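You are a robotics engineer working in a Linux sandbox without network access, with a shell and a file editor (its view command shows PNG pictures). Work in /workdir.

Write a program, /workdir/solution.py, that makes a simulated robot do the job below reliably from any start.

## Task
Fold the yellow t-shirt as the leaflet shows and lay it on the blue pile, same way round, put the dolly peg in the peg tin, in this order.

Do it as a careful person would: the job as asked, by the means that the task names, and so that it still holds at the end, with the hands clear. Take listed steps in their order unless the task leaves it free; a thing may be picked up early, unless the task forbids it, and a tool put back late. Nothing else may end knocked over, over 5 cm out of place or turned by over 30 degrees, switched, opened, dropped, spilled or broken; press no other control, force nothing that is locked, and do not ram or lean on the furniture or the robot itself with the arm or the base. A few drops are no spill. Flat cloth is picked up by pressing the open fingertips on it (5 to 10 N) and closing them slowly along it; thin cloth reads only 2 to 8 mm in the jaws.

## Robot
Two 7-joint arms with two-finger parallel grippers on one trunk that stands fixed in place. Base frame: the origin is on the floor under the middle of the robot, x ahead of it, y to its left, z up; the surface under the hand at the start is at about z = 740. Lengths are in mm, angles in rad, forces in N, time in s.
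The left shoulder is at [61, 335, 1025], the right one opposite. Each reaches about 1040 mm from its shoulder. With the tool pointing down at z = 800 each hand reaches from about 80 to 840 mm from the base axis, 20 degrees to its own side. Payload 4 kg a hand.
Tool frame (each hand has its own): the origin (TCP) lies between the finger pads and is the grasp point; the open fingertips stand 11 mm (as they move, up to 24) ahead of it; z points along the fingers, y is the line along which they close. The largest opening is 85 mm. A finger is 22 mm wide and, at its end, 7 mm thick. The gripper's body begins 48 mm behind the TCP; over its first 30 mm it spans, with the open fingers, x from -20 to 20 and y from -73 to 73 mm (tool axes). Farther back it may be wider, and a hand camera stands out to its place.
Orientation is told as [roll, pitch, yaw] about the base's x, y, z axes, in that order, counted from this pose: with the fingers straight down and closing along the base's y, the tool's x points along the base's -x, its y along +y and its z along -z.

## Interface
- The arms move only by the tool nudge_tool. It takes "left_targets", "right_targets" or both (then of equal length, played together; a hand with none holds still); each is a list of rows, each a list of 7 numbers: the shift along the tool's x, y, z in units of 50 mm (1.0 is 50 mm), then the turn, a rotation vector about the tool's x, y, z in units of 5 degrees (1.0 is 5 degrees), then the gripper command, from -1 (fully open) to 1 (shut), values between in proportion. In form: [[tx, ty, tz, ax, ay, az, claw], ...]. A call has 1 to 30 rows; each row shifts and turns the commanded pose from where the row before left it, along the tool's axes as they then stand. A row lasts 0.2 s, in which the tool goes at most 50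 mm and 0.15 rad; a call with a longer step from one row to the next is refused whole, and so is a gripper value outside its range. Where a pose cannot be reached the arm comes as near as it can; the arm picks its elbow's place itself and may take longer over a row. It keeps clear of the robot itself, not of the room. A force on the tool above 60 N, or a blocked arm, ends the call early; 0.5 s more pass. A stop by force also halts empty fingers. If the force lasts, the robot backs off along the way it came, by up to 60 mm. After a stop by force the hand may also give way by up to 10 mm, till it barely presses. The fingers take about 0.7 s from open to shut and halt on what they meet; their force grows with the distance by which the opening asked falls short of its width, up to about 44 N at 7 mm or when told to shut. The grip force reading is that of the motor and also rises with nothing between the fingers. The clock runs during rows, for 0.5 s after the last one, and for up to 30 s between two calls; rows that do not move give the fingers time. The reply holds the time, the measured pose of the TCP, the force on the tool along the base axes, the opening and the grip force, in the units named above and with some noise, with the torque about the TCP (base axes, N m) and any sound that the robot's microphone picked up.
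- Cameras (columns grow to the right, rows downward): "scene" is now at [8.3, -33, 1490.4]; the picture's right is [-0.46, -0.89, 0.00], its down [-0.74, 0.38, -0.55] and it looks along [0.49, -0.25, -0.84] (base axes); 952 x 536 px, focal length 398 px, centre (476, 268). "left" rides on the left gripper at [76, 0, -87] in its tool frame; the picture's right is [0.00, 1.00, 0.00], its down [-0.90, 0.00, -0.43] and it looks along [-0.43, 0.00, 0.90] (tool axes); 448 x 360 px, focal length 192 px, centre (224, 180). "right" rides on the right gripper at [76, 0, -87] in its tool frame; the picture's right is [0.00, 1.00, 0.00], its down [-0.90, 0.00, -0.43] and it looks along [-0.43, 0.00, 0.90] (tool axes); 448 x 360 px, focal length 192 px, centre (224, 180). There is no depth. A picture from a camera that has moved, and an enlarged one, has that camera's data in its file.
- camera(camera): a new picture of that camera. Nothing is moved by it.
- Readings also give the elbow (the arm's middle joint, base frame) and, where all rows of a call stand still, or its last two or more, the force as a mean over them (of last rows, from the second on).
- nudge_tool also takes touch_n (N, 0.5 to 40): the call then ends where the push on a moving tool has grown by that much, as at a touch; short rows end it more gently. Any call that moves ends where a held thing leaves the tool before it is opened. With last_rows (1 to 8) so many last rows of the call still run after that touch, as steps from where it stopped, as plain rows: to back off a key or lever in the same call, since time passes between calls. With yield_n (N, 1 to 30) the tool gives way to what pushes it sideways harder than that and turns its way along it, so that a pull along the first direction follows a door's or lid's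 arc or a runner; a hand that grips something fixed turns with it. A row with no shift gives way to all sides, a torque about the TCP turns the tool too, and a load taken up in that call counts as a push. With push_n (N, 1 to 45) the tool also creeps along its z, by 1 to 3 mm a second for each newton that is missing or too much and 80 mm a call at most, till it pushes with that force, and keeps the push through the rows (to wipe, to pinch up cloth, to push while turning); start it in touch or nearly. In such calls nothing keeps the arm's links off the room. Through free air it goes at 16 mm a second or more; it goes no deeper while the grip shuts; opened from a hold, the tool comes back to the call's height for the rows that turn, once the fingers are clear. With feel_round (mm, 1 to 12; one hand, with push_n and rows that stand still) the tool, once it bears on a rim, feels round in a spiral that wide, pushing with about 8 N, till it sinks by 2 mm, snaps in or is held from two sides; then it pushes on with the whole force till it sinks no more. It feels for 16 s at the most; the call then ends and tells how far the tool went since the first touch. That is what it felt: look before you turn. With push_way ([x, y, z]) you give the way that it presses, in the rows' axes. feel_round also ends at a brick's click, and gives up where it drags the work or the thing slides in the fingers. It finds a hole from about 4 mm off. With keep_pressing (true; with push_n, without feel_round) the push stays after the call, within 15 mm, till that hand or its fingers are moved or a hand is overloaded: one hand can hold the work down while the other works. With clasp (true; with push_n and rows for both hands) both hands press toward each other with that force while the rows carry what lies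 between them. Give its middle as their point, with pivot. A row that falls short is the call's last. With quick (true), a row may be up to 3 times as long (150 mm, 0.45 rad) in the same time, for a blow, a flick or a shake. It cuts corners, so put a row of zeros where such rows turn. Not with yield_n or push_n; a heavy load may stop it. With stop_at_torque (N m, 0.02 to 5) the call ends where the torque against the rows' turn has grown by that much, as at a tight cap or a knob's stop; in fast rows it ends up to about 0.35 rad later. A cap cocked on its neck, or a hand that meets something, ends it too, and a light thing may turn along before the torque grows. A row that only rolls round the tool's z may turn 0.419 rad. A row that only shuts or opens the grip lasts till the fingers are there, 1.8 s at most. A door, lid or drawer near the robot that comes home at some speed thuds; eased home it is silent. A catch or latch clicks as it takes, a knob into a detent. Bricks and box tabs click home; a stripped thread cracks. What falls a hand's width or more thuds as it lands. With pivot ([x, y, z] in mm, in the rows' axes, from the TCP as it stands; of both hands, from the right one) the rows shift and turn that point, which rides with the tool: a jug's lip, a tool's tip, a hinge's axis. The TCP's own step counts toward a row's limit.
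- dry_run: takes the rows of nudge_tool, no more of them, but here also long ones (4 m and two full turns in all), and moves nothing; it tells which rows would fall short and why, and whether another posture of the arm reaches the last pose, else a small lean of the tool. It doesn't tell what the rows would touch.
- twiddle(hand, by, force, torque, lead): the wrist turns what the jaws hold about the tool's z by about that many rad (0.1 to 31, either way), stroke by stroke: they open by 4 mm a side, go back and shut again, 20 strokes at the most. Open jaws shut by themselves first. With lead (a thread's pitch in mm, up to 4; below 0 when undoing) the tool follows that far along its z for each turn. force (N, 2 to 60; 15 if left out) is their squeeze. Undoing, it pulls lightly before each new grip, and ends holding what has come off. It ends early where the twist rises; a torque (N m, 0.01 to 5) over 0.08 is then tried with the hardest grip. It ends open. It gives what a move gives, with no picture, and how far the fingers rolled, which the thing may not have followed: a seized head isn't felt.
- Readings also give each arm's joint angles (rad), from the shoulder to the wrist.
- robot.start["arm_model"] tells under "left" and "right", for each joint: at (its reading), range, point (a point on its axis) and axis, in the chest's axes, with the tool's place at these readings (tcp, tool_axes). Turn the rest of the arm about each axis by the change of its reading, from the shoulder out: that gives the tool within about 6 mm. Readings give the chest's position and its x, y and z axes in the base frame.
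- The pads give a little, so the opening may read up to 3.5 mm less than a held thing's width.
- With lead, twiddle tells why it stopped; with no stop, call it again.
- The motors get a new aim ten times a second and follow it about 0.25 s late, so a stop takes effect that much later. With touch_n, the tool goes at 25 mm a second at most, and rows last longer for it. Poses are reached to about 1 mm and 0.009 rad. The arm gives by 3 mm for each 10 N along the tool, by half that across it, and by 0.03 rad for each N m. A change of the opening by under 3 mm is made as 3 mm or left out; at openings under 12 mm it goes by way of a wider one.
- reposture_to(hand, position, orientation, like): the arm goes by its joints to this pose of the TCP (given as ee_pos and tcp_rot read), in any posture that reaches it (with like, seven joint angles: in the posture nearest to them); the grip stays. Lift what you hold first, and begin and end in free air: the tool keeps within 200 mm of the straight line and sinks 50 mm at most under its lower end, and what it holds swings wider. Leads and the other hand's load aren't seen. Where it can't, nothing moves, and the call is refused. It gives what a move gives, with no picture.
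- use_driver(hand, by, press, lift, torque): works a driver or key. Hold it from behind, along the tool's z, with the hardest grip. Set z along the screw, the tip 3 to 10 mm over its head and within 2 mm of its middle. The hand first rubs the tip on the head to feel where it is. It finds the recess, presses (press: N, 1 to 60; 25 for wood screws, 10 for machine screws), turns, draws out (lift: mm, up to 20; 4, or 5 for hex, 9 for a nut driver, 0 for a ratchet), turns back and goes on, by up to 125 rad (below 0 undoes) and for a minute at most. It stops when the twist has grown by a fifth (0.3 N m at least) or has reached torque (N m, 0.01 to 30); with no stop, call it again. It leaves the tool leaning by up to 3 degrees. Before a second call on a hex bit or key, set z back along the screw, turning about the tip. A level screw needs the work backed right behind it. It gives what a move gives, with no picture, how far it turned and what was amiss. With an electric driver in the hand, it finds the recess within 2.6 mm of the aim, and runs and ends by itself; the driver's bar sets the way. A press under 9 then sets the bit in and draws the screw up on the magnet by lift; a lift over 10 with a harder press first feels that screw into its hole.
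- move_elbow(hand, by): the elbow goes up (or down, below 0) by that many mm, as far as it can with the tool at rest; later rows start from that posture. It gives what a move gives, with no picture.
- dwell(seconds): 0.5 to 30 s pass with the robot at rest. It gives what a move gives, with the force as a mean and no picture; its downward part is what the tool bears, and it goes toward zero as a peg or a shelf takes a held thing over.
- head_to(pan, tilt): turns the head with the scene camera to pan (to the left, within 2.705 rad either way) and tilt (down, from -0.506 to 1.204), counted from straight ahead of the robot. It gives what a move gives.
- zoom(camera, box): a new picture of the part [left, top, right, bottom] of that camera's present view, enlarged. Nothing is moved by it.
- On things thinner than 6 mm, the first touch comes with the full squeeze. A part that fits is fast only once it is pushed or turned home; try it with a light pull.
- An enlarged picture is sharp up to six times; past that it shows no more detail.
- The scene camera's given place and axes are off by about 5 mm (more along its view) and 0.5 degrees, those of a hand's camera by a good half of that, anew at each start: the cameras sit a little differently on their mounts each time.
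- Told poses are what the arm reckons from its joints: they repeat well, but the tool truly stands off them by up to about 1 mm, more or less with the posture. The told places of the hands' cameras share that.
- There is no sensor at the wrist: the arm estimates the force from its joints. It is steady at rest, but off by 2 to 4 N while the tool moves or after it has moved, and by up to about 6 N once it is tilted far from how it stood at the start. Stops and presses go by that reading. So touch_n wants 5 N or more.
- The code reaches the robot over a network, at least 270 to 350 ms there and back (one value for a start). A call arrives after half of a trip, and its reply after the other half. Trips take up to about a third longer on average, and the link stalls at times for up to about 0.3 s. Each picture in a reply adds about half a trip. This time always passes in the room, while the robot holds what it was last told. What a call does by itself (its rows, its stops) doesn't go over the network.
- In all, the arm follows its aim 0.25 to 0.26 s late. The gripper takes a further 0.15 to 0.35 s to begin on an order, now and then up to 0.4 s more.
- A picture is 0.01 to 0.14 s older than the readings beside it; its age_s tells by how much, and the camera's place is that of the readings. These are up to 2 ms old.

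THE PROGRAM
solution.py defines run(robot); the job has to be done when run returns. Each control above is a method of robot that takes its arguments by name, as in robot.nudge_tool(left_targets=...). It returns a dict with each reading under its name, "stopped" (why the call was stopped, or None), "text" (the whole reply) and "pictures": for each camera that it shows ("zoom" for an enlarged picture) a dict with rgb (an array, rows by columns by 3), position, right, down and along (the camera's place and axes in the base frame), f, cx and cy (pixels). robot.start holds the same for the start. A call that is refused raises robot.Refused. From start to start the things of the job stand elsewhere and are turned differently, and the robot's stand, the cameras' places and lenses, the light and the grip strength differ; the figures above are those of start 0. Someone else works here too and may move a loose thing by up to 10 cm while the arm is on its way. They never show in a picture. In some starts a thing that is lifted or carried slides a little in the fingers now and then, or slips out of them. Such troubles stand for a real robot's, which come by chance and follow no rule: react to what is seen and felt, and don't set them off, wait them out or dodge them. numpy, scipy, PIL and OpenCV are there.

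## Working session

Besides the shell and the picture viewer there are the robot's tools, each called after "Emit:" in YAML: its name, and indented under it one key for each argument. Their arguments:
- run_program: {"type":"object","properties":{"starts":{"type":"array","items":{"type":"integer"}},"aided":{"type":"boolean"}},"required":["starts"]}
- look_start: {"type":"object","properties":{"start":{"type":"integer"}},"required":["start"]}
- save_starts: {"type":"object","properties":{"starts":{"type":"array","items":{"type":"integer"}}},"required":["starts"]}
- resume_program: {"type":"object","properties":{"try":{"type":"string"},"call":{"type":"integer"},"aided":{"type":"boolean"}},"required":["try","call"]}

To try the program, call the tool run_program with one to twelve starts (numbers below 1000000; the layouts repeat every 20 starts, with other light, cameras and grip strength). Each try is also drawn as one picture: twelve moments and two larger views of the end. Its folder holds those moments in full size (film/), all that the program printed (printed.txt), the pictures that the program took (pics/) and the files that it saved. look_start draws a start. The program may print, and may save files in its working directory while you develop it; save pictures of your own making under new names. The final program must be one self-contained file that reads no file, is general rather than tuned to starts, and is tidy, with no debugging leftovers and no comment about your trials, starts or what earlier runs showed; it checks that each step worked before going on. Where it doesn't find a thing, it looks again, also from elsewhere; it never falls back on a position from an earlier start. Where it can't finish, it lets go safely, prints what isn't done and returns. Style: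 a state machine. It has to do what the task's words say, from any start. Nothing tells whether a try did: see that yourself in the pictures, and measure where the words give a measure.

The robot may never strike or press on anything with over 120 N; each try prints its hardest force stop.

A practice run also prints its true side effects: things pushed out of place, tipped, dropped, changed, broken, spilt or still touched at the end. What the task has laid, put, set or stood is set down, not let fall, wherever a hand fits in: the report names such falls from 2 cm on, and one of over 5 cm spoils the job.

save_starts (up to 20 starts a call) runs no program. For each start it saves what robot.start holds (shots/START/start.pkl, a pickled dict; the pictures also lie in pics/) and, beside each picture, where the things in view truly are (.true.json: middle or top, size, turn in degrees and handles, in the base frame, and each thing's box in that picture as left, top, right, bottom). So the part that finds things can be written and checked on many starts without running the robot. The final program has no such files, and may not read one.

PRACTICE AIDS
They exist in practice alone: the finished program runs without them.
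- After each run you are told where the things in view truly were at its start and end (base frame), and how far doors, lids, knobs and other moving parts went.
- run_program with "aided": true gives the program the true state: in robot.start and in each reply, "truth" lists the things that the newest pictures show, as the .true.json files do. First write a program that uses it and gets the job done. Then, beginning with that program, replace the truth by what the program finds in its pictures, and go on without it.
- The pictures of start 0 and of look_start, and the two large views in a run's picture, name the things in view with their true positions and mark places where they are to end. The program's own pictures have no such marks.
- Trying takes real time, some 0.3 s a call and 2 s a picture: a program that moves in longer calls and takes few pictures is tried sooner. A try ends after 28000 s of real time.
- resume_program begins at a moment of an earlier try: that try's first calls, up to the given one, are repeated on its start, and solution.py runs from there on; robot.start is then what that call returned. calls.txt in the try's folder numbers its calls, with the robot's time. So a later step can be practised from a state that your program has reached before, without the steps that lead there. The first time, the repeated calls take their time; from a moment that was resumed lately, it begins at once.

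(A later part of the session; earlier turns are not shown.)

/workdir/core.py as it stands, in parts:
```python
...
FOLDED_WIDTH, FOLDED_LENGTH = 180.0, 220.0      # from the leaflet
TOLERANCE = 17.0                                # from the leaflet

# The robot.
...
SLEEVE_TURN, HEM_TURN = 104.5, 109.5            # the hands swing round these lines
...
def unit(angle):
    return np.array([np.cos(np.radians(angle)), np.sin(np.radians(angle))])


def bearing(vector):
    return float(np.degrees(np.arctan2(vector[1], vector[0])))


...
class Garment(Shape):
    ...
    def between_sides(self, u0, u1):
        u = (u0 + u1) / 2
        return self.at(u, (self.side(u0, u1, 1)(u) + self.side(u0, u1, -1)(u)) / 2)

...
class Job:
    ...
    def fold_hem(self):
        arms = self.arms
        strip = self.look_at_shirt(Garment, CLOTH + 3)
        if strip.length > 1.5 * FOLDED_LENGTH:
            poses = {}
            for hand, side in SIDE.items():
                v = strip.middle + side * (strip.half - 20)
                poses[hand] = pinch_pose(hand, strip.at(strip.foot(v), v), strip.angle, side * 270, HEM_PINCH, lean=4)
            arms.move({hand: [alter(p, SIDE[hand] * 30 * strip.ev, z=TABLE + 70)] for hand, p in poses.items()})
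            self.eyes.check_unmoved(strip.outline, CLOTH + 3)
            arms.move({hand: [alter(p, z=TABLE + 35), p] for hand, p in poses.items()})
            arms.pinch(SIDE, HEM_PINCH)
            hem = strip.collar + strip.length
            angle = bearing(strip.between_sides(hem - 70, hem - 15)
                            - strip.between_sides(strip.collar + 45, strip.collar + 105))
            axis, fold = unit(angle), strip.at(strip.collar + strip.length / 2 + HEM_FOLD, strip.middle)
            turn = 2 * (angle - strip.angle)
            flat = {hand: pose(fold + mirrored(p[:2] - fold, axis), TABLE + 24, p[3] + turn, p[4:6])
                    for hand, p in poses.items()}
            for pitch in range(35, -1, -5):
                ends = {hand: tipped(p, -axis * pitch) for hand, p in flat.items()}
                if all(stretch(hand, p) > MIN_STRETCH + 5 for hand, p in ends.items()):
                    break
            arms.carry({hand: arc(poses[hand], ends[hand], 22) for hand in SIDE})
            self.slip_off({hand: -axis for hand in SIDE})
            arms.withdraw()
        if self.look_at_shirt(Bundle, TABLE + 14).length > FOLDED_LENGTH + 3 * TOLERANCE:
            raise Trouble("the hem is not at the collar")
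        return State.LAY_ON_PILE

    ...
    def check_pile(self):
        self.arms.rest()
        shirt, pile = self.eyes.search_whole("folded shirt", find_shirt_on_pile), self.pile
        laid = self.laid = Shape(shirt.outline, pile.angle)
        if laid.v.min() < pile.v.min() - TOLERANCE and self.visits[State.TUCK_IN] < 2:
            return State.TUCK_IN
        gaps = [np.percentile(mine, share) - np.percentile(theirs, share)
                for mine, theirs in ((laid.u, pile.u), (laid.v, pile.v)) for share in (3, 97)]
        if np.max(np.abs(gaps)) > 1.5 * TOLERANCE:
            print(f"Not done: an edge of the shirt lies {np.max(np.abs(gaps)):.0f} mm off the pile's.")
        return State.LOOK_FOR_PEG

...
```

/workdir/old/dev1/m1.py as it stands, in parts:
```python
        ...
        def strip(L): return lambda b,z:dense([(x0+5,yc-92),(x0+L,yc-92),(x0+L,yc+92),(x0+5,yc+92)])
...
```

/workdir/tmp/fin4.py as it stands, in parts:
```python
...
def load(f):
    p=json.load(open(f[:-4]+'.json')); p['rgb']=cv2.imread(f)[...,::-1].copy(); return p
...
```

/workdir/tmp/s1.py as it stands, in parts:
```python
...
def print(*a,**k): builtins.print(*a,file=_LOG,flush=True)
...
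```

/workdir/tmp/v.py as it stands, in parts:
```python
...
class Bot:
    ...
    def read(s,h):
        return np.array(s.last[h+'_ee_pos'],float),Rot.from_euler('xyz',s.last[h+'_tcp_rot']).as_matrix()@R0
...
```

```bash
cd /workdir && ls runs | sed 's/_start.*//' | uniq -c | tail -22 | awk '{printf "%s:%s ", $2,$1}'; echo; for r in 052 053 054 055 056 057 058 059 060 062 063 064 065 067 068; do d=$(ls -d runs/${r}_* 2>/dev/null | head -1); [ -n "$d" ] && echo $r $(ls $d | tr '\n' ' ') $(grep -c TRUTH $d/log.txt 2>/dev/null); done; d=$(ls -d runs/060_* | head -1); grep -n -E "STATE|TRUTH \{'name': 'yel|NECK" $d/log.txt | tail -32 | cut -c1-420
```

```text
048:1 049:1 050:1 051:1 052:1 053:1 054:12 055:12 056:1 057:1 058:1 059:12 060:1 061:12 062:1 063:1 064:1 065:1 066:12 067:1 068:1 069:12 
052 calls.txt film film.png log.txt pics printed.txt solution.py 31
053 calls.txt film film.png log.txt pics printed.txt solution.py 24
054 calls.txt film film.png fix.pkl log.txt pics printed.txt scan0.pkl solution.py 86
055 calls.txt film film.png fix.pkl log.txt pics printed.txt solution.py 14
056 calls.txt film film.png log.txt pics printed.txt solution.py 10
057 calls.txt film film.png log.txt pics printed.txt solution.py 10
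058 calls.txt film film.png log.txt pics printed.txt solution.py 10
059 calls.txt film film.png fix.pkl log.txt pics printed.txt scan0.pkl solution.py 76
060 calls.txt film film.png log.txt pics printed.txt solution.py 18
062 calls.txt film film.png log.txt pics printed.txt scan0.pkl scan1.pkl scan2.pkl solution.py 48
063 calls.txt film film.png log.txt pics printed.txt scan0.pkl scan1.pkl scan2.pkl solution.py 48
064 calls.txt film film.png log.txt pics printed.txt scan0.pkl scan1.pkl scan2.pkl solution.py 48
065 calls.txt film film.png log.txt pics printed.txt scan0.pkl solution.py 40
067 calls.txt film film.png log.txt pics printed.txt scan0.pkl solution.py 14
068 calls.txt film film.png log.txt pics printed.txt scan0.pkl solution.py 14
1:TRUTH {'name': 'yellow t-shirt', 'centre': [316.0, -271.0, 793.0], 'corners': [[221.0, -356.0, 791.0], [419.0, -368.0, 792.0], [420.0, -179.0, 798.0], [226.0, -186.0, 803.0]], 'top_z': 819.0, 'own_corners': [[418.0, -227.0, 786.0], [396.0, -300.0, 791.0], [376.0, -253.0, 793.0], [339.0, -325.0, 796.0]], 'lies_open': 0.28, 'neck': [427.0, -268.0, 783.0]}
3:STATE LOOK_FOR_PEG t=329
4:TRUTH {'name': 'yellow t-shirt', 'centre': [316.0, -271.0, 793.0], 'corners': [[221.0, -356.0, 791.0], [419.0, -368.0, 792.0], [420.0, -179.0, 798.0], [226.0, -186.0, 803.0]], 'top_z': 819.0, 'own_corners': [[418.0, -227.0, 786.0], [396.0, -300.0, 791.0], [376.0, -253.0, 793.0], [339.0, -325.0, 796.0]], 'lies_open': 0.28, 'neck': [427.0, -268.0, 783.0]}
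6:TRUTH {'name': 'yellow t-shirt', 'centre': [316.0, -271.0, 793.0], 'corners': [[221.0, -356.0, 791.0], [419.0, -368.0, 792.0], [420.0, -179.0, 798.0], [226.0, -186.0, 803.0]], 'top_z': 819.0, 'own_corners': [[418.0, -227.0, 786.0], [396.0, -300.0, 791.0], [376.0, -253.0, 793.0], [339.0, -325.0, 796.0]], 'lies_open': 0.28, 'neck': [427.0, -268.0, 783.0]}
8:STATE PEG_TO_TIN t=329
15:TRUTH {'name': 'yellow t-shirt', 'centre': [316.0, -271.0, 793.0], 'corners': [[221.0, -356.0, 791.0], [419.0, -368.0, 792.0], [420.0, -179.0, 798.0], [226.0, -186.0, 803.0]], 'top_z': 819.0, 'own_corners': [[418.0, -227.0, 786.0], [396.0, -300.0, 791.0], [376.0, -253.0, 793.0], [339.0, -325.0, 796.0]], 'lies_open': 0.28, 'neck': [427.0, -268.0, 783.0]}
20:TRUTH {'name': 'yellow t-shirt', 'centre': [316.0, -271.0, 793.0], 'corners': [[221.0, -356.0, 791.0], [419.0, -368.0, 792.0], [420.0, -179.0, 798.0], [226.0, -186.0, 803.0]], 'top_z': 819.0, 'own_corners': [[418.0, -227.0, 786.0], [396.0, -300.0, 791.0], [376.0, -253.0, 793.0], [339.0, -325.0, 796.0]], 'lies_open': 0.28, 'neck': [427.0, -268.0, 783.0]}
22:TRUTH {'name': 'yellow t-shirt', 'centre': [316.0, -271.0, 793.0], 'corners': [[221.0, -356.0, 791.0], [419.0, -368.0, 792.0], [420.0, -179.0, 798.0], [226.0, -186.0, 803.0]], 'top_z': 819.0, 'own_corners': [[418.0, -227.0, 786.0], [396.0, -300.0, 791.0], [376.0, -253.0, 793.0], [339.0, -325.0, 796.0]], 'lies_open': 0.28, 'neck': [427.0, -268.0, 783.0]}
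39:TRUTH {'name': 'yellow t-shirt', 'centre': [316.0, -271.0, 793.0], 'corners': [[221.0, -356.0, 791.0], [419.0, -368.0, 792.0], [420.0, -179.0, 798.0], [226.0, -186.0, 803.0]], 'top_z': 819.0, 'own_corners': [[418.0, -227.0, 786.0], [396.0, -300.0, 791.0], [376.0, -253.0, 793.0], [339.0, -325.0, 796.0]], 'lies_open': 0.28, 'neck': [427.0, -268.0, 783.0]}
53:STATE LOOK_FOR_PEG t=362
54:TRUTH {'name': 'yellow t-shirt', 'centre': [316.0, -271.0, 793.0], 'corners': [[221.0, -356.0, 791.0], [419.0, -368.0, 792.0], [420.0, -179.0, 798.0], [226.0, -186.0, 803.0]], 'top_z': 819.0, 'own_corners': [[418.0, -227.0, 786.0], [396.0, -300.0, 791.0], [376.0, -253.0, 793.0], [339.0, -325.0, 796.0]], 'lies_open': 0.28, 'neck': [427.0, -268.0, 783.0]}
56:TRUTH {'name': 'yellow t-shirt', 'centre': [316.0, -271.0, 793.0], 'corners': [[221.0, -356.0, 791.0], [419.0, -368.0, 792.0], [420.0, -179.0, 798.0], [226.0, -186.0, 803.0]], 'top_z': 819.0, 'own_corners': [[418.0, -227.0, 786.0], [396.0, -300.0, 791.0], [376.0, -253.0, 793.0], [339.0, -325.0, 796.0]], 'lies_open': 0.28, 'neck': [427.0, -268.0, 783.0]}
```

```bash
cd /workdir && cat > tmp/stage.py <<'EOF'
import sys,glob,re,json,numpy as np
sys.path.insert(0,'/workdir'); from core import unit,bearing
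for run in sys.argv[1:]:
  for d in sorted(glob.glob(f'runs/{run}_start*')):
    k=int(d.split('start')[1]); L=open(d+'/log.txt').read().split('\n')
    pl=max([x for x in json.load(open(f'shots/{k%20}/pics/000_scene.true.json'))['things'] if x['name']=='folded blue t-shirt'],key=lambda x:x['centre'][2])
    try:
        i0=[i for i,l in enumerate(L) if l.startswith('STATE LAY_ON')][-1]; ip=[i for i,l in enumerate(L) if l.startswith('pinch<lay')][0]
    except IndexError: continue
    T=[(i,eval(l[6:])) for i,l in enumerate(L) if l.startswith("TRUTH {'name': 'yellow") and i>i0]
    tb=[t for i,t in T if i<ip][-1]; hg=[t for i,t in T if i>ip][0]; fin=T[-1][1]
    P=[np.array(re.findall(r'\[([^\]]*)\]',L[ip+j])[0].split(),float) for j in(1,2)]
    ev=unit(bearing(P[0][:2]-P[1][:2])); m=(P[0][:2]+P[1][:2])/2
    f=lambda t,m,ev:'neck %+3.0f hem %+3.0f (%+3.0f %+3.0f)'%((np.array(t['neck'][:2])-m)@ev,np.mean([(np.array(c[:2])-m)@ev for c in t['own_corners'][:2]]),*sorted([(np.array(c[:2])-m)@ev for c in t['own_corners'][:2]],reverse=True))
    a=pl['yaw']+90; pe=unit(a+90); pc=np.array(pl['centre'][:2])
    cs=np.array(fin['corners'])[:,:2]-pc
    print(run,'L%2d'%(k%20),'rolls %2.0f %2.0f'%tuple(np.linalg.norm(p[4:6]) for p in P),'| table',f(tb,m,ev),'| hang',f(hg,m,ev),'z neck %.0f hem %.0f %.0f'%(hg['neck'][2],hg['own_corners'][0][2],hg['own_corners'][1][2]),'| end',f(fin,pc,pe),'top',fin['top_z'],'corners v',np.round(cs@pe).astype(int),'u',np.round(cs@unit(a)).astype(int))
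EOF
python3 tmp/stage.py 054 059; grep -E "^(LAY_|HEM_FOLD|BUNDLE_|PATS|SLEEVE_TURN)" old/core_054.py old/core_059.py core.py
```

```text
054 L 0 rolls 41 18 | table neck  +5 hem +13 (+46 -21) | hang neck  -1 hem +14 (+61 -32) z neck 822 hem 855 862 | end neck  +1 hem +16 (+69 -36) top 816.0 corners v [-83 -91  90  86] u [-114   96   97 -113]
054 L 3 rolls 46 18 | table neck  -1 hem  +8 (+30 -14) | hang neck -11 hem +10 (+48 -27) z neck 826 hem 854 855 | end neck  -1 hem +20 (+74 -34) top 814.0 corners v [-82 -97 103  79] u [-110   96   89 -118]
054 L10 rolls 31 18 | table neck  -2 hem  -4 (+31 -40) | hang neck -10 hem  -5 (+43 -52) z neck 825 hem 848 853 | end neck -14 hem  -3 (+50 -56) top 815.0 corners v [ -86 -102   85   86] u [-113   97  108 -104]
054 L14 rolls 56 18 | table neck -11 hem -13 (+15 -42) | hang neck -10 hem  -3 (+39 -45) z neck 836 hem 857 862 | end neck  -4 hem  +1 (+48 -45) top 814.0 corners v [-77 -89  94  82] u [-108   98   94 -111]
054 L15 rolls 22 18 | table neck  -3 hem  +5 (+28 -19) | hang neck  -4 hem  +2 (+38 -34) z neck 828 hem 849 851 | end neck  -2 hem  -4 (+31 -40) top 814.0 corners v [-79 -97  86  85] u [-126   79   91 -123]
059 L 3 rolls 46 18 | table neck  -7 hem  -5 (+22 -32) | hang neck -12 hem  -8 (+30 -47) z neck 829 hem 844 846 | end neck  -3 hem  -2 (+52 -56) top 814.0 corners v [-84 -90  97  83] u [-112   89   90 -109]
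059 L 5 rolls 36 18 | table neck +16 hem +18 (+53 -18) | hang neck  +9 hem +14 (+58 -30) z neck 832 hem 834 847 | end neck +17 hem +21 (+75 -34) top 814.0 corners v [-70 103  84 -74] u [  98   90 -110 -109]
059 L 6 rolls 22 27 | table neck  +2 hem  +4 (+30 -22) | hang neck  -3 hem +10 (+44 -24) z neck 838 hem 848 851 | end neck  -3 hem  +9 (+48 -29) top 814.0 corners v [-101   76   80  -84] u [  85   92 -116 -114]
059 L 7 rolls 27 31 | table neck  +2 hem  +6 (+28 -17) | hang neck  +5 hem +10 (+43 -22) z neck 832 hem 851 851 | end neck  +2 hem +10 (+43 -23) top 815.0 corners v [-88  90  84 -79] u [  98   96 -111 -114]
059 L 9 rolls 31 18 | table neck  +4 hem  -3 (+31 -37) | hang neck  -4 hem  -7 (+34 -48) z neck 829 hem 850 849 | end neck  -2 hem -12 (+44 -68) top 812.0 corners v [-99  85  87 -84] u [  91   98 -111 -110]
059 L11 rolls 36 18 | table neck  +3 hem  +5 (+28 -19) | hang neck -12 hem  +1 (+35 -34) z neck 828 hem 857 868 | end neck -10 hem  +2 (+46 -43) top 813.0 corners v [-79 -99  80  89] u [-113  103  109 -105]
059 L12 rolls 22 31 | table neck  -1 hem  +6 (+33 -21) | hang neck  -2 hem  +8 (+41 -26) z neck 826 hem 847 849 | end neck  -4 hem  +3 (+43 -36) top 814.0 corners v [-82 -93  86  80] u [-110   88   97 -113]
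059 L13 rolls 22 22 | table neck  +1 hem -14 (+21 -49) | hang neck  -1 hem  +6 (+48 -37) z neck 831 hem 847 855 | end neck  -2 hem  +4 (+53 -45) top 814.0 corners v [-80 -89  85  79] u [-116   90   95 -114]
059 L16 rolls 41 18 | table neck  +2 hem  +5 (+26 -17) | hang neck  +3 hem  +2 (+34 -30) z neck 834 hem 847 849 | end neck  +2 hem  +0 (+37 -36) top 814.0 corners v [-85  92  78 -78] u [  90   89 -117 -117]
059 L17 rolls 31 27 | table neck  -4 hem  -3 (+20 -26) | hang neck  -2 hem  -1 (+28 -29) z neck 830 hem 855 855 | end neck  -6 hem  -2 (+33 -36) top 814.0 corners v [-98  84  85 -84] u [  82  102 -112 -110]
059 L18 rolls 27 27 | table neck  -1 hem -10 (+26 -45) | hang neck  +2 hem  -8 (+35 -51) z neck 831 hem 856 854 | end neck  +0 hem  -8 (+34 -50) top 814.0 corners v [-89  79  90 -82] u [  94  101 -114 -117]
059 L 1 rolls 36 18 | table neck  +4 hem +13 (+30  -5) | hang neck -11 hem  +8 (+37 -21) z neck 831 hem 847 851 | end neck -13 hem  +7 (+45 -31) top 813.0 corners v [-79 -90  86  84] u [-123   90   90 -115]
old/core_054.py:BUNDLE_PINCH = Pinch(40, 50, 9, 5.0)
old/core_054.py:SLEEVE_TURN, HEM_TURN = 104.5, 109.5            # the hands swing round these lines
old/core_054.py:HEM_FOLD = 21.0                                 # and round this one, past half the shirt's length
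old/core_054.py:LAY_END = 24.0                                  # the hands end this far inside the pile's edge
old/core_054.py:LAY_DRAG = 27.0                                 # the collar lands this far out and is drawn in
old/core_054.py:BUNDLE_YAW = {"left": 90.0, "right": -270.0}    # both hand cameras on the side of the pile
old/core_054.py:PATS = ((-40, -45, 90), (-40, 0, 90), (-40, 45, 90), (65, 0, 0))    # u, v and yaw on the pile
old/core_059.py:BUNDLE_PINCH = Pinch(40, 50, 9, 5.0)
old/core_059.py:SLEEVE_TURN, HEM_TURN = 104.5, 109.5            # the hands swing round these lines
old/core_059.py:HEM_FOLD = 21.0                                 # and round this one, past half the shirt's length
old/core_059.py:LAY_END = 24.0                                  # the hands end this far inside the pile's edge
old/core_059.py:LAY_DRAG = 27.0                                 # the collar lands this far out and is drawn in
old/core_059.py:BUNDLE_YAW = {"left": 90.0, "right": -270.0}    # both hand cameras on the side of the pile
old/core_059.py:PATS = ((-40, -45, 90), (-40, 0, 90), (-40, 45, 90), (65, 0, 0))    # u, v and yaw on the pile
core.py:BUNDLE_PINCH = Pinch(40, 50, 9, 5.0)
core.py:SLEEVE_TURN, HEM_TURN = 104.5, 109.5            # the hands swing round these lines
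core.py:HEM_FOLD = 21.0                                 # and round this one, past half the shirt's length
core.py:LAY_END = 24.0                                  # the hands end this far inside the pile's edge
core.py:LAY_DRAG = 27.0                                 # the collar lands this far out and is drawn in
core.py:BUNDLE_YAW = {"left": 90.0, "right": -270.0}    # both hand cameras on the side of the pile
core.py:PATS = ((-40, -45, 90), (-40, 0, 90), (-40, 45, 90), (65, 0, 0))    # u, v and yaw on the pile
```

```bash
cd /workdir && python3 - <<'EOF'
s=open('core.py').read()
def rep(a,b):
    global s
    assert s.count(a)==1,a
    s=s.replace(a,b)
rep("TOLERANCE = 17.0                                # from the leaflet\n",
    "TOLERANCE, JUT = 17.0, 10.0                     # from the leaflet\n"
    "PILE_BULGE = 3.0                                # its sides stand out this far over its foot\n")
rep("SLEEVE_TURN, HEM_TURN = 104.5, 109.5 ","SLEEVE_TURN, HEM_TURN = 106.0, 104.5 ")
rep("LAY_END = 24.0                                  #","HEM_DRIFT = 4.0                                 # the hem moves this far left when the bundle hangs\nLAY_END = 27.0                                  #")
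rep("""            angle = bearing(strip.between_sides(hem - 70, hem - 15)
                            - strip.between_sides(strip.collar + 45, strip.collar + 105))
""","""            aim = strip.between_sides(strip.collar + 45, strip.collar + 105) - HEM_DRIFT * strip.ev
            angle = bearing(strip.between_sides(hem - 70, hem - 15) - aim)
""")
rep("if laid.v.min() < pile.v.min() - TOLERANCE and","if laid.v.min() < pile.v.min() - PILE_BULGE - JUT and")
open('core.py','w').write(s)
EOF
diff old/core_069_ran.py core.py; head -30 tmp/mime.py; ls -la tmp/mime*.py
```

```text
22c22,23
< TOLERANCE = 17.0                                # from the leaflet
---
> TOLERANCE, JUT = 17.0, 10.0                     # from the leaflet
> PILE_BULGE = 3.0                                # its sides stand out this far over its foot
45c46
< SLEEVE_TURN, HEM_TURN = 104.5, 109.5            # the hands swing round these lines
---
> SLEEVE_TURN, HEM_TURN = 106.0, 104.5            # the hands swing round these lines
47c48,49
< LAY_END = 24.0                                  # the hands end this far inside the pile's edge
---
> HEM_DRIFT = 4.0                                 # the hem moves this far left when the bundle hangs
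> LAY_END = 27.0                                  # the hands end this far inside the pile's edge
1005,1006c1007,1008
<             angle = bearing(strip.between_sides(hem - 70, hem - 15)
<                             - strip.between_sides(strip.collar + 45, strip.collar + 105))
---
>             aim = strip.between_sides(strip.collar + 45, strip.collar + 105) - HEM_DRIFT * strip.ev
>             angle = bearing(strip.between_sides(hem - 70, hem - 15) - aim)
1108c1110
<         if laid.v.min() < pile.v.min() - TOLERANCE and self.visits[State.TUCK_IN] < 2:
---
>         if laid.v.min() < pile.v.min() - PILE_BULGE - JUT and self.visits[State.TUCK_IN] < 2:
# kinematic dry run of the whole job on ideal shapes
import sys,os,runpy,json,numpy as np
sys.path.insert(0,'/workdir/tmp'); os.environ['OMP_NUM_THREADS']='1'
from kin import Fake
from multiprocessing import Pool
os.chdir('/workdir/tmp')
def dense(P):
    P=np.array(P,float); return np.concatenate([np.linspace(a,c,int(np.linalg.norm(a-c))+1,endpoint=False) for a,c in zip(P,np.roll(P,-1,0))])
H=[(0,163),(258,163),(247,203),(340,255),(406,140),(443,55),(432,0)]; H=np.array(H+[(u,-v) for u,v in H[-2::-1]],float)
def one(k):
    G=runpy.run_path('/workdir/solution.py')['run'].__globals__; out=[]; G['print']=lambda *a,**kw:out.append(' '.join(map(str,a))) if str(a[0]).startswith(('Could','Not','While','NOREP','Trace','   TEXT','PLAN')) else None
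    G.update(eval(sys.argv[1]) if len(sys.argv)>1 else {})
    f=Fake(k); T=f.start['truth']; unit=G['unit']; Box=G['Box']; job=G['Job'](f); E=job.eyes
    g=lambda n:[t for t in T if t['name']==n and 'centre' in t]
    sh=g('yellow t-shirt')[0]; o=np.mean(sh['own_corners'][:2],0)[:2]; a=G['bearing'](np.array(sh['neck'][:2])-o)
    up=dense([o+u*unit(a)+v*unit(a+90) for u,v in H]); pl=max(g('folded blue t-shirt'),key=lambda t:t['centre'][2]); c=np.array(pl['centre'][:2]); pa=pl['yaw']+90
    pile=G['Bundle'](dense([c+u*unit(pa)+v*unit(pa+90) for u,v in((-115,-87),(85,-87),(103,-55),(92,0),(103,55),(85,87),(-115,87))]),180)
    W=dict(peg=Box(np.array(g('dolly peg')[0]['centre'][:2]),g('dolly peg')[0]['yaw'],92,16),stage=0); tin=Box(np.array(g('peg tin')[0]['centre'][:2]),90,137,75)
    def search(name,find,first=None):
        if name=='free place': return find(None)
        return {'shirt':up,'pile':pile,'folded shirt':pile,'peg':W['peg'],'tin':tin}[name]
    E.search=search; E.look=lambda *a:None; E.check_unmoved=lambda *a:None
    G.update(find_free_spot=lambda v,w,b=None:w+(0,20),find_pile=lambda v:pile,find_tin=lambda v:tin,find_peg=lambda v,p:W['peg'],shows_print=lambda *a:W['stage']==0,find_shirt_on_pile=lambda v:pile)
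    def meas(v): job.shirt=G['Garment'](up,180)
    job.measure_spread_shirt=meas; job.holds_peg=lambda:True
    rel=job.arms.release
    def release(keys):
        rel(keys)
        if job.visits[G['State'].FOLD_RIGHT]==0: W['stage']=1
        else: W['stage']+=1 if len(keys)==2 else 0.5
-rw-r--r-- 1 agent agent 3395 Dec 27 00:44 tmp/mime.py
-rw-r--r-- 1 agent agent 3451 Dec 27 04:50 tmp/mime2.py
```

```bash
cd /workdir && cp core.py solution.py && cp core.py old/core_070.py && timeout 550 python3 tmp/mime2.py 2>&1 | cut -c1-220 | tail -30; cmp core.py solution.py
```

```text
 0 t327 CgLgLgLgPgPn [(76, home)] j6 -0.9/-0.9 jmax 2.69 [pitch 20,10 roll 40/15]
 1 t296 LgLgLgPgPn [(70, home)] j6 -0.8/-0.8 jmax 2.83 [pitch 15,10 roll 35/15]
 2 t327 CgLgLgLgPgPn [(70, home)] j6 -0.7/-0.6 jmax 2.65 [pitch 15,10 roll 30/30]
 3 t300 LgLgLgPgPn [(82, home)] j6 -1.0/-0.9 jmax 2.74 [pitch 40,10 roll 45/15]
 4 t327 CgLgLgLgPgPn [(71, home)] j6 -0.7/-0.7 jmax 2.63 [pitch 20,10 roll 40/25]
 5 t327 CgLgLgLgPgPn [(75, home)] j6 -0.9/-0.9 jmax 2.68 [pitch 40,10 roll 35/15]
 6 t327 CgLgLgLgPgPn [(67, home)] j6 -0.5/-0.5 jmax 2.74 [pitch 15,-10 roll 20/25]
 7 t297 LgLgLgPgPn [(93, home)] j6 -0.9/-0.8 jmax 2.77 [pitch 15,10 roll 25/25]
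 8 t296 LgLgLgPgPn [(71, home)] j6 -0.7/-0.7 jmax 2.65 [pitch 15,10 roll 30/20]
 9 t326 CgLgLgLgPgPn [(71, home)] j6 -0.8/-0.8 jmax 2.61 [pitch 30,10 roll 35/15]
10 t297 LgLgLgPgPn [(90, home)] j6 -0.9/-0.9 jmax 2.77 [pitch 15,10 roll 30/15]
11 t326 CgLgLgLgPgPn [(89, home)] j6 -0.9/-0.9 jmax 2.71 [pitch 20,10 roll 35/15]
12 t296 LgLgLgPgPn [(66, home)] j6 -0.7/-0.6 jmax 2.77 [pitch 15,10 roll 20/30]
13 t325 CgLgLgLgPgPn [(71, home)] j6 -0.5/-0.5 jmax 2.67 [pitch 15,10 roll 20/20]
14 t329 CgLgLgLgPgPn [(84, home)] j6 -0.9/-0.9 jmax 2.71 [pitch 50,10 roll 55/15]
15 t297 LgLgLgPgPn [(41, home)] j6 -0.6/-0.6 jmax 2.77 [pitch 15,10 roll 20/15]
16 t297 LgLgLgPgPn [(71, home)] j6 -0.7/-0.7 jmax 2.59 [pitch 30,10 roll 40/15]
17 t296 LgLgLgPgPn [(71, home)] j6 -0.7/-0.6 jmax 2.87 [pitch 15,10 roll 30/20]
18 t296 LgLgLgPgPn [(71, home)] j6 -0.8/-0.8 jmax 2.66 [pitch 15,10 roll 25/20]
19 t297 LgLgLgPgPn [(71, home)] j6 -0.8/-0.8 jmax 2.62 [pitch 15,10 roll 35/15]
```

Emit:
run_program:
  starts: [15000,15001,15003,15006,15010,15011,15012,15013,15014,15015,15017,15019]

```text
start 15000: the program ran to its end; ended at 383 s after 155 calls; force stops 0; side effects: none; picture: runs/070_start15000/film.png
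truly, at the start (base frame, mm): yellow t-shirt middle [542.0, -52.0, 742.0], its own corners (two of the hem, then the upper outer ends) [[306.0, 108.0, 742.0], [315.0, -225.0, 742.0], [664.0, -301.0, 743.0], [650.0, 204.0, 743.0]], the middle of its top edge [745.0, -46.0, 742.0], 100% lying open; dolly peg middle [459.0, 180.0, 748.0], turned -19.0 degrees; peg tin top [665.0, -450.0, 744.0], turned -90.0 degrees; folded blue t-shirt middle [457.0, -426.0, 771.0], turned -83.0 degrees; folded blue t-shirt middle [457.0, -419.0, 750.0], turned -86.0 degrees; peg tin middle [665.0, -450.0, 757.0], turned -90.0 degrees
truly, at the end (base frame, mm): yellow t-shirt middle [446.0, -427.0, 794.0], its own corners (two of the hem, then the upper outer ends) [[538.0, -354.0, 792.0], [536.0, -449.0, 787.0], [455.0, -377.0, 794.0], [479.0, -459.0, 791.0]], the middle of its top edge [561.0, -415.0, 783.0], 27% lying open; dolly peg middle [664.0, -450.0, 752.0], turned -90.0 degrees; peg tin top [665.0, -450.0, 744.0], turned -90.0 degrees; folded blue t-shirt middle [457.0, -427.0, 771.0], turned -84.0 degrees; folded blue t-shirt middle [457.0, -419.0, 750.0], turned -86.0 degrees; peg tin middle [665.0, -450.0, 757.0], turned -90.0 degrees

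start 15001: the program ran to its end; ended at 324 s after 126 calls; force stops 0; side effects: none; picture: runs/070_start15001/film.png
truly, at the start (base frame, mm): yellow t-shirt middle [472.0, 59.0, 742.0], its own corners (two of the hem, then the upper outer ends) [[227.0, 205.0, 742.0], [255.0, -127.0, 742.0], [608.0, -183.0, 743.0], [565.0, 320.0, 743.0]], the middle of its top edge [674.0, 75.0, 742.0], 100% lying open; dolly peg middle [427.0, 313.0, 748.0], turned -19.0 degrees; peg tin top [565.0, -400.0, 744.0], turned -90.0 degrees; peg tin middle [565.0, -400.0, 757.0], turned -90.0 degrees; folded blue t-shirt middle [383.0, -426.0, 771.0], turned -89.0 degrees; folded blue t-shirt middle [382.0, -423.0, 750.0], turned -92.0 degrees; leaflet middle [805.0, -50.0, 873.0], turned -93.0 degrees
truly, at the end (base frame, mm): yellow t-shirt middle [370.0, -423.0, 794.0], its own corners (two of the hem, then the upper outer ends) [[473.0, -376.0, 786.0], [460.0, -465.0, 787.0], [399.0, -370.0, 800.0], [396.0, -466.0, 790.0]], the middle of its top edge [484.0, -418.0, 783.0], 27% lying open; dolly peg middle [565.0, -400.0, 752.0], turned -90.0 degrees; peg tin top [565.0, -400.0, 744.0], turned -90.0 degrees; folded blue t-shirt middle [383.0, -426.0, 771.0], turned -89.0 degrees; folded blue t-shirt middle [382.0, -423.0, 750.0], turned -92.0 degrees; peg tin middle [565.0, -400.0, 757.0], turned -90.0 degrees

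start 15003: the program ran to its end; ended at 397 s after 152 calls; force stops 0; side effects: none; picture: runs/070_start15003/film.png
truly, at the start (base frame, mm): yellow t-shirt middle [578.0, -29.0, 742.0], its own corners (two of the hem, then the upper outer ends) [[349.0, 140.0, 742.0], [345.0, -193.0, 742.0], [690.0, -283.0, 743.0], [696.0, 222.0, 743.0]], the middle of its top edge [781.0, -32.0, 742.0], 100% lying open; dolly peg middle [383.0, 363.0, 748.0], turned -162.0 degrees; peg tin top [665.0, -500.0, 744.0], turned -90.0 degrees; folded blue t-shirt middle [459.0, -515.0, 771.0], turned -86.0 degrees; folded blue t-shirt middle [460.0, -509.0, 750.0], turned -88.0 degrees; peg tin middle [665.0, -500.0, 757.0], turned -90.0 degrees
truly, at the end (base frame, mm): yellow t-shirt middle [445.0, -511.0, 793.0], its own corners (two of the hem, then the upper outer ends) [[543.0, -447.0, 787.0], [558.0, -537.0, 788.0], [453.0, -480.0, 800.0], [457.0, -524.0, 789.0]], the middle of its top edge [554.0, -519.0, 787.0], 27% lying open; dolly peg middle [666.0, -498.0, 752.0], turned 90.0 degrees; peg tin top [665.0, -500.0, 744.0], turned -90.0 degrees; folded blue t-shirt middle [459.0, -515.0, 771.0], turned -86.0 degrees; folded blue t-shirt middle [460.0, -509.0, 750.0], turned -88.0 degrees; peg tin middle [665.0, -500.0, 757.0], turned -90.0 degrees

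start 15006: the program ran to its end; ended at 352 s after 145 calls; force stops 0; side effects: none; picture: runs/070_start15006/film.png
truly, at the start (base frame, mm): yellow t-shirt middle [469.0, 37.0, 742.0], its own corners (two of the hem, then the upper outer ends) [[238.0, 204.0, 742.0], [237.0, -129.0, 742.0], [583.0, -216.0, 743.0], [585.0, 289.0, 743.0]], the middle of its top edge [672.0, 36.0, 742.0], 100% lying open; dolly peg middle [292.0, 329.0, 748.0], turned -128.0 degrees; peg tin top [565.0, -350.0, 744.0], turned -90.0 degrees; folded blue t-shirt middle [339.0, -274.0, 771.0], turned -93.0 degrees; peg tin middle [565.0, -350.0, 757.0], turned -90.0 degrees; folded blue t-shirt middle [337.0, -273.0, 750.0], turned -95.0 degrees; leaflet middle [819.0, -48.0, 873.0], turned -90.0 degrees
truly, at the end (base frame, mm): yellow t-shirt middle [322.0, -269.0, 794.0], its own corners (two of the hem, then the upper outer ends) [[420.0, -233.0, 786.0], [391.0, -299.0, 792.0], [350.0, -223.0, 795.0], [360.0, -315.0, 791.0]], the middle of its top edge [437.0, -290.0, 783.0], 27% lying open; dolly peg middle [565.0, -349.0, 752.0], turned -90.0 degrees; peg tin top [565.0, -350.0, 744.0], turned -90.0 degrees; folded blue t-shirt middle [339.0, -274.0, 771.0], turned -93.0 degrees; peg tin middle [565.0, -350.0, 757.0], turned -90.0 degrees; folded blue t-shirt middle [337.0, -273.0, 750.0], turned -95.0 degrees

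start 15010: the program ran to its end; ended at 320 s after 126 calls; force stops 0; side effects: none; picture: runs/070_start15010/film.png
truly, at the start (base frame, mm): yellow t-shirt middle [544.0, 108.0, 742.0], its own corners (two of the hem, then the upper outer ends) [[321.0, 287.0, 742.0], [304.0, -46.0, 742.0], [646.0, -149.0, 743.0], [672.0, 355.0, 743.0]], the middle of its top edge [747.0, 98.0, 742.0], 100% lying open; dolly peg middle [463.0, 516.0, 748.0], turned 80.0 degrees; peg tin top [665.0, -350.0, 744.0], turned -90.0 degrees; folded blue t-shirt middle [437.0, -332.0, 771.0], turned -89.0 degrees; folded blue t-shirt middle [436.0, -329.0, 750.0], turned -92.0 degrees; peg tin middle [665.0, -350.0, 757.0], turned -90.0 degrees
truly, at the end (base frame, mm): yellow t-shirt middle [427.0, -332.0, 794.0], its own corners (two of the hem, then the upper outer ends) [[522.0, -301.0, 786.0], [526.0, -384.0, 786.0], [432.0, -298.0, 795.0], [455.0, -379.0, 791.0]], the middle of its top edge [537.0, -334.0, 783.0], 27% lying open; dolly peg middle [663.0, -349.0, 752.0], turned 90.0 degrees; peg tin top [665.0, -350.0, 744.0], turned -90.0 degrees; folded blue t-shirt middle [437.0, -332.0, 771.0], turned -89.0 degrees; folded blue t-shirt middle [436.0, -329.0, 750.0], turned -92.0 degrees; peg tin middle [665.0, -350.0, 757.0], turned -90.0 degrees

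start 15011: the program ran to its end; ended at 347 s after 145 calls; force stops 0; side effects: none; picture: runs/070_start15011/film.png
truly, at the start (base frame, mm): yellow t-shirt middle [555.0, -24.0, 742.0], its own corners (two of the hem, then the upper outer ends) [[299.0, 102.0, 742.0], [354.0, -226.0, 742.0], [709.0, -254.0, 743.0], [627.0, 244.0, 743.0]], the middle of its top edge [755.0, 9.0, 742.0], 100% lying open; dolly peg middle [468.0, 287.0, 748.0], turned -115.0 degrees; peg tin top [665.0, -450.0, 744.0], turned -90.0 degrees; folded blue t-shirt middle [473.0, -412.0, 771.0], turned -78.0 degrees; folded blue t-shirt middle [472.0, -403.0, 750.0], turned -81.0 degrees; peg tin middle [665.0, -450.0, 757.0], turned -90.0 degrees
truly, at the end (base frame, mm): yellow t-shirt middle [460.0, -412.0, 794.0], its own corners (two of the hem, then the upper outer ends) [[539.0, -359.0, 787.0], [526.0, -414.0, 794.0], [479.0, -369.0, 795.0], [516.0, -450.0, 792.0]], the middle of its top edge [576.0, -391.0, 783.0], 27% lying open; dolly peg middle [665.0, -442.0, 752.0], turned -90.0 degrees; peg tin top [665.0, -450.0, 744.0], turned -90.0 degrees; folded blue t-shirt middle [473.0, -412.0, 771.0], turned -78.0 degrees; folded blue t-shirt middle [472.0, -403.0, 750.0], turned -81.0 degrees; peg tin middle [665.0, -450.0, 757.0], turned -90.0 degrees

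start 15012: the program ran to its end; ended at 329 s after 126 calls; force stops 0; side effects: none; picture: runs/070_start15012/film.png
truly, at the start (base frame, mm): yellow t-shirt middle [436.0, -6.0, 742.0], its own corners (two of the hem, then the upper outer ends) [[206.0, 163.0, 742.0], [203.0, -170.0, 742.0], [548.0, -260.0, 743.0], [554.0, 245.0, 743.0]], the middle of its top edge [639.0, -8.0, 742.0], 100% lying open; dolly peg middle [317.0, 403.0, 748.0], turned 119.0 degrees; peg tin top [565.0, -400.0, 744.0], turned -90.0 degrees; folded blue t-shirt middle [334.0, -346.0, 771.0], turned -88.0 degrees; peg tin middle [565.0, -400.0, 757.0], turned -90.0 degrees; folded blue t-shirt middle [333.0, -342.0, 750.0], turned -90.0 degrees; leaflet middle [808.0, -13.0, 873.0], turned -89.0 degrees
truly, at the end (base frame, mm): yellow t-shirt middle [321.0, -347.0, 793.0], its own corners (two of the hem, then the upper outer ends) [[409.0, -314.0, 789.0], [396.0, -394.0, 788.0], [363.0, -299.0, 797.0], [355.0, -378.0, 788.0]], the middle of its top edge [439.0, -343.0, 783.0], 28% lying open; dolly peg middle [564.0, -398.0, 752.0], turned 90.0 degrees; peg tin top [565.0, -400.0, 744.0], turned -90.0 degrees; folded blue t-shirt middle [334.0, -346.0, 771.0], turned -88.0 degrees; folded blue t-shirt middle [333.0, -342.0, 750.0], turned -90.0 degrees; peg tin middle [565.0, -400.0, 757.0], turned -90.0 degrees

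start 15013: the program ran to its end; ended at 352 s after 145 calls; force stops 0; side effects: none; picture: runs/070_start15013/film.png
truly, at the start (base frame, mm): yellow t-shirt middle [440.0, 63.0, 742.0], its own corners (two of the hem, then the upper outer ends) [[195.0, 209.0, 742.0], [224.0, -123.0, 742.0], [576.0, -178.0, 743.0], [532.0, 325.0, 743.0]], the middle of its top edge [642.0, 81.0, 742.0], 100% lying open; dolly peg middle [304.0, 363.0, 748.0], turned 109.0 degrees; peg tin top [565.0, -350.0, 744.0], turned -90.0 degrees; folded blue t-shirt middle [366.0, -313.0, 771.0], turned -75.0 degrees; peg tin middle [565.0, -350.0, 757.0], turned -90.0 degrees; folded blue t-shirt middle [364.0, -305.0, 750.0], turned -77.0 degrees; leaflet middle [819.0, 61.0, 873.0], turned -89.0 degrees
truly, at the end (base frame, mm): yellow t-shirt middle [355.0, -316.0, 793.0], its own corners (two of the hem, then the upper outer ends) [[440.0, -256.0, 788.0], [459.0, -325.0, 789.0], [367.0, -258.0, 795.0], [379.0, -349.0, 790.0]], the middle of its top edge [463.0, -287.0, 783.0], 27% lying open; dolly peg middle [564.0, -349.0, 752.0], turned 90.0 degrees; peg tin top [565.0, -350.0, 744.0], turned -90.0 degrees; folded blue t-shirt middle [365.0, -313.0, 771.0], turned -75.0 degrees; folded blue t-shirt middle [364.0, -305.0, 750.0], turned -77.0 degrees; peg tin middle [565.0, -350.0, 757.0], turned -90.0 degrees

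start 15014: the program ran to its end; ended at 389 s after 145 calls; force stops 0; side effects: none; picture: runs/070_start15014/film.png
truly, at the start (base frame, mm): yellow t-shirt middle [549.0, -119.0, 742.0], its own corners (two of the hem, then the upper outer ends) [[338.0, 73.0, 742.0], [300.0, -258.0, 742.0], [634.0, -383.0, 743.0], [692.0, 118.0, 743.0]], the middle of its top edge [751.0, -142.0, 742.0], 100% lying open; dolly peg middle [383.0, 164.0, 748.0], turned 134.0 degrees; peg tin top [665.0, -550.0, 744.0], turned -90.0 degrees; folded blue t-shirt middle [438.0, -575.0, 771.0], turned -88.0 degrees; folded blue t-shirt middle [437.0, -571.0, 750.0], turned -91.0 degrees; peg tin middle [665.0, -550.0, 757.0], turned -90.0 degrees
truly, at the end (base frame, mm): yellow t-shirt middle [433.0, -575.0, 794.0], its own corners (two of the hem, then the upper outer ends) [[526.0, -535.0, 787.0], [520.0, -622.0, 786.0], [482.0, -542.0, 799.0], [452.0, -607.0, 792.0]], the middle of its top edge [547.0, -576.0, 783.0], 28% lying open; dolly peg middle [668.0, -548.0, 752.0], turned 89.0 degrees; peg tin top [665.0, -550.0, 744.0], turned -90.0 degrees; folded blue t-shirt middle [438.0, -575.0, 771.0], turned -88.0 degrees; folded blue t-shirt middle [437.0, -571.0, 750.0], turned -91.0 degrees; peg tin middle [665.0, -550.0, 757.0], turned -90.0 degrees

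start 15015: the program ran to its end; ended at 335 s after 126 calls; force stops 0; side effects: none; picture: runs/070_start15015/film.png
truly, at the start (base frame, mm): yellow t-shirt middle [466.0, 60.0, 742.0], its own corners (two of the hem, then the upper outer ends) [[235.0, 226.0, 742.0], [235.0, -107.0, 742.0], [581.0, -193.0, 743.0], [581.0, 312.0, 743.0]], the middle of its top edge [669.0, 60.0, 742.0], 100% lying open; dolly peg middle [367.0, 401.0, 748.0], turned -172.0 degrees; peg tin top [565.0, -350.0, 744.0], turned -90.0 degrees; folded blue t-shirt middle [367.0, -334.0, 771.0], turned -69.0 degrees; peg tin middle [565.0, -350.0, 757.0], turned -90.0 degrees; folded blue t-shirt middle [365.0, -330.0, 750.0], turned -72.0 degrees; leaflet middle [816.0, -55.0, 873.0], turned -91.0 degrees
truly, at the end (base frame, mm): yellow t-shirt middle [350.0, -339.0, 794.0], its own corners (two of the hem, then the upper outer ends) [[431.0, -262.0, 787.0], [456.0, -340.0, 786.0], [344.0, -286.0, 797.0], [374.0, -379.0, 792.0]], the middle of its top edge [454.0, -303.0, 783.0], 25% lying open; dolly peg middle [563.0, -348.0, 752.0], turned 90.0 degrees; peg tin top [565.0, -350.0, 744.0], turned -90.0 degrees; folded blue t-shirt middle [367.0, -334.0, 771.0], turned -69.0 degrees; folded blue t-shirt middle [365.0, -330.0, 750.0], turned -72.0 degrees; peg tin middle [565.0, -350.0, 757.0], turned -90.0 degrees

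start 15017: the program ran to its end; ended at 329 s after 126 calls; force stops 0; side effects: none; picture: runs/070_start15017/film.png
truly, at the start (base frame, mm): yellow t-shirt middle [420.0, 73.0, 742.0], its own corners (two of the hem, then the upper outer ends) [[189.0, 240.0, 742.0], [188.0, -93.0, 742.0], [534.0, -180.0, 743.0], [536.0, 325.0, 743.0]], the middle of its top edge [623.0, 72.0, 742.0], 100% lying open; dolly peg middle [327.0, 361.0, 748.0], turned 110.0 degrees; peg tin top [565.0, -350.0, 744.0], turned -90.0 degrees; folded blue t-shirt middle [352.0, -393.0, 771.0], turned -94.0 degrees; peg tin middle [565.0, -350.0, 757.0], turned -90.0 degrees; folded blue t-shirt middle [350.0, -394.0, 750.0], turned -97.0 degrees; leaflet middle [824.0, 8.0, 873.0], turned -88.0 degrees
truly, at the end (base frame, mm): yellow t-shirt middle [337.0, -392.0, 794.0], its own corners (two of the hem, then the upper outer ends) [[429.0, -366.0, 786.0], [422.0, -434.0, 786.0], [373.0, -346.0, 798.0], [354.0, -431.0, 790.0]], the middle of its top edge [449.0, -406.0, 783.0], 27% lying open; dolly peg middle [564.0, -349.0, 752.0], turned 90.0 degrees; peg tin top [565.0, -350.0, 744.0], turned -90.0 degrees; folded blue t-shirt middle [352.0, -393.0, 771.0], turned -94.0 degrees; folded blue t-shirt middle [350.0, -394.0, 750.0], turned -97.0 degrees; peg tin middle [565.0, -350.0, 757.0], turned -90.0 degrees

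start 15019: the program ran to its end; ended at 358 s after 136 calls; force stops 0; side effects: none; picture: runs/070_start15019/film.png
truly, at the start (base frame, mm): yellow t-shirt middle [483.0, 37.0, 742.0], its own corners (two of the hem, then the upper outer ends) [[252.0, 204.0, 742.0], [252.0, -129.0, 742.0], [598.0, -215.0, 743.0], [598.0, 289.0, 743.0]], the middle of its top edge [686.0, 37.0, 742.0], 100% lying open; dolly peg middle [495.0, 409.0, 748.0], turned 167.0 degrees; peg tin top [615.0, -400.0, 744.0], turned -90.0 degrees; folded blue t-shirt middle [388.0, -406.0, 771.0], turned -88.0 degrees; peg tin middle [615.0, -400.0, 757.0], turned -90.0 degrees; folded blue t-shirt middle [386.0, -402.0, 750.0], turned -91.0 degrees; leaflet middle [862.0, 52.0, 873.0], turned -90.0 degrees
truly, at the end (base frame, mm): yellow t-shirt middle [373.0, -406.0, 793.0], its own corners (two of the hem, then the upper outer ends) [[472.0, -373.0, 786.0], [432.0, -442.0, 792.0], [425.0, -375.0, 801.0], [392.0, -435.0, 793.0]], the middle of its top edge [487.0, -395.0, 783.0], 28% lying open; dolly peg middle [615.0, -400.0, 752.0], turned 90.0 degrees; peg tin top [615.0, -400.0, 744.0], turned -90.0 degrees; folded blue t-shirt middle [386.0, -410.0, 771.0], turned -91.0 degrees; folded blue t-shirt middle [385.0, -405.0, 750.0], turned -92.0 degrees; peg tin middle [615.0, -400.0, 757.0], turned -90.0 degrees
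```

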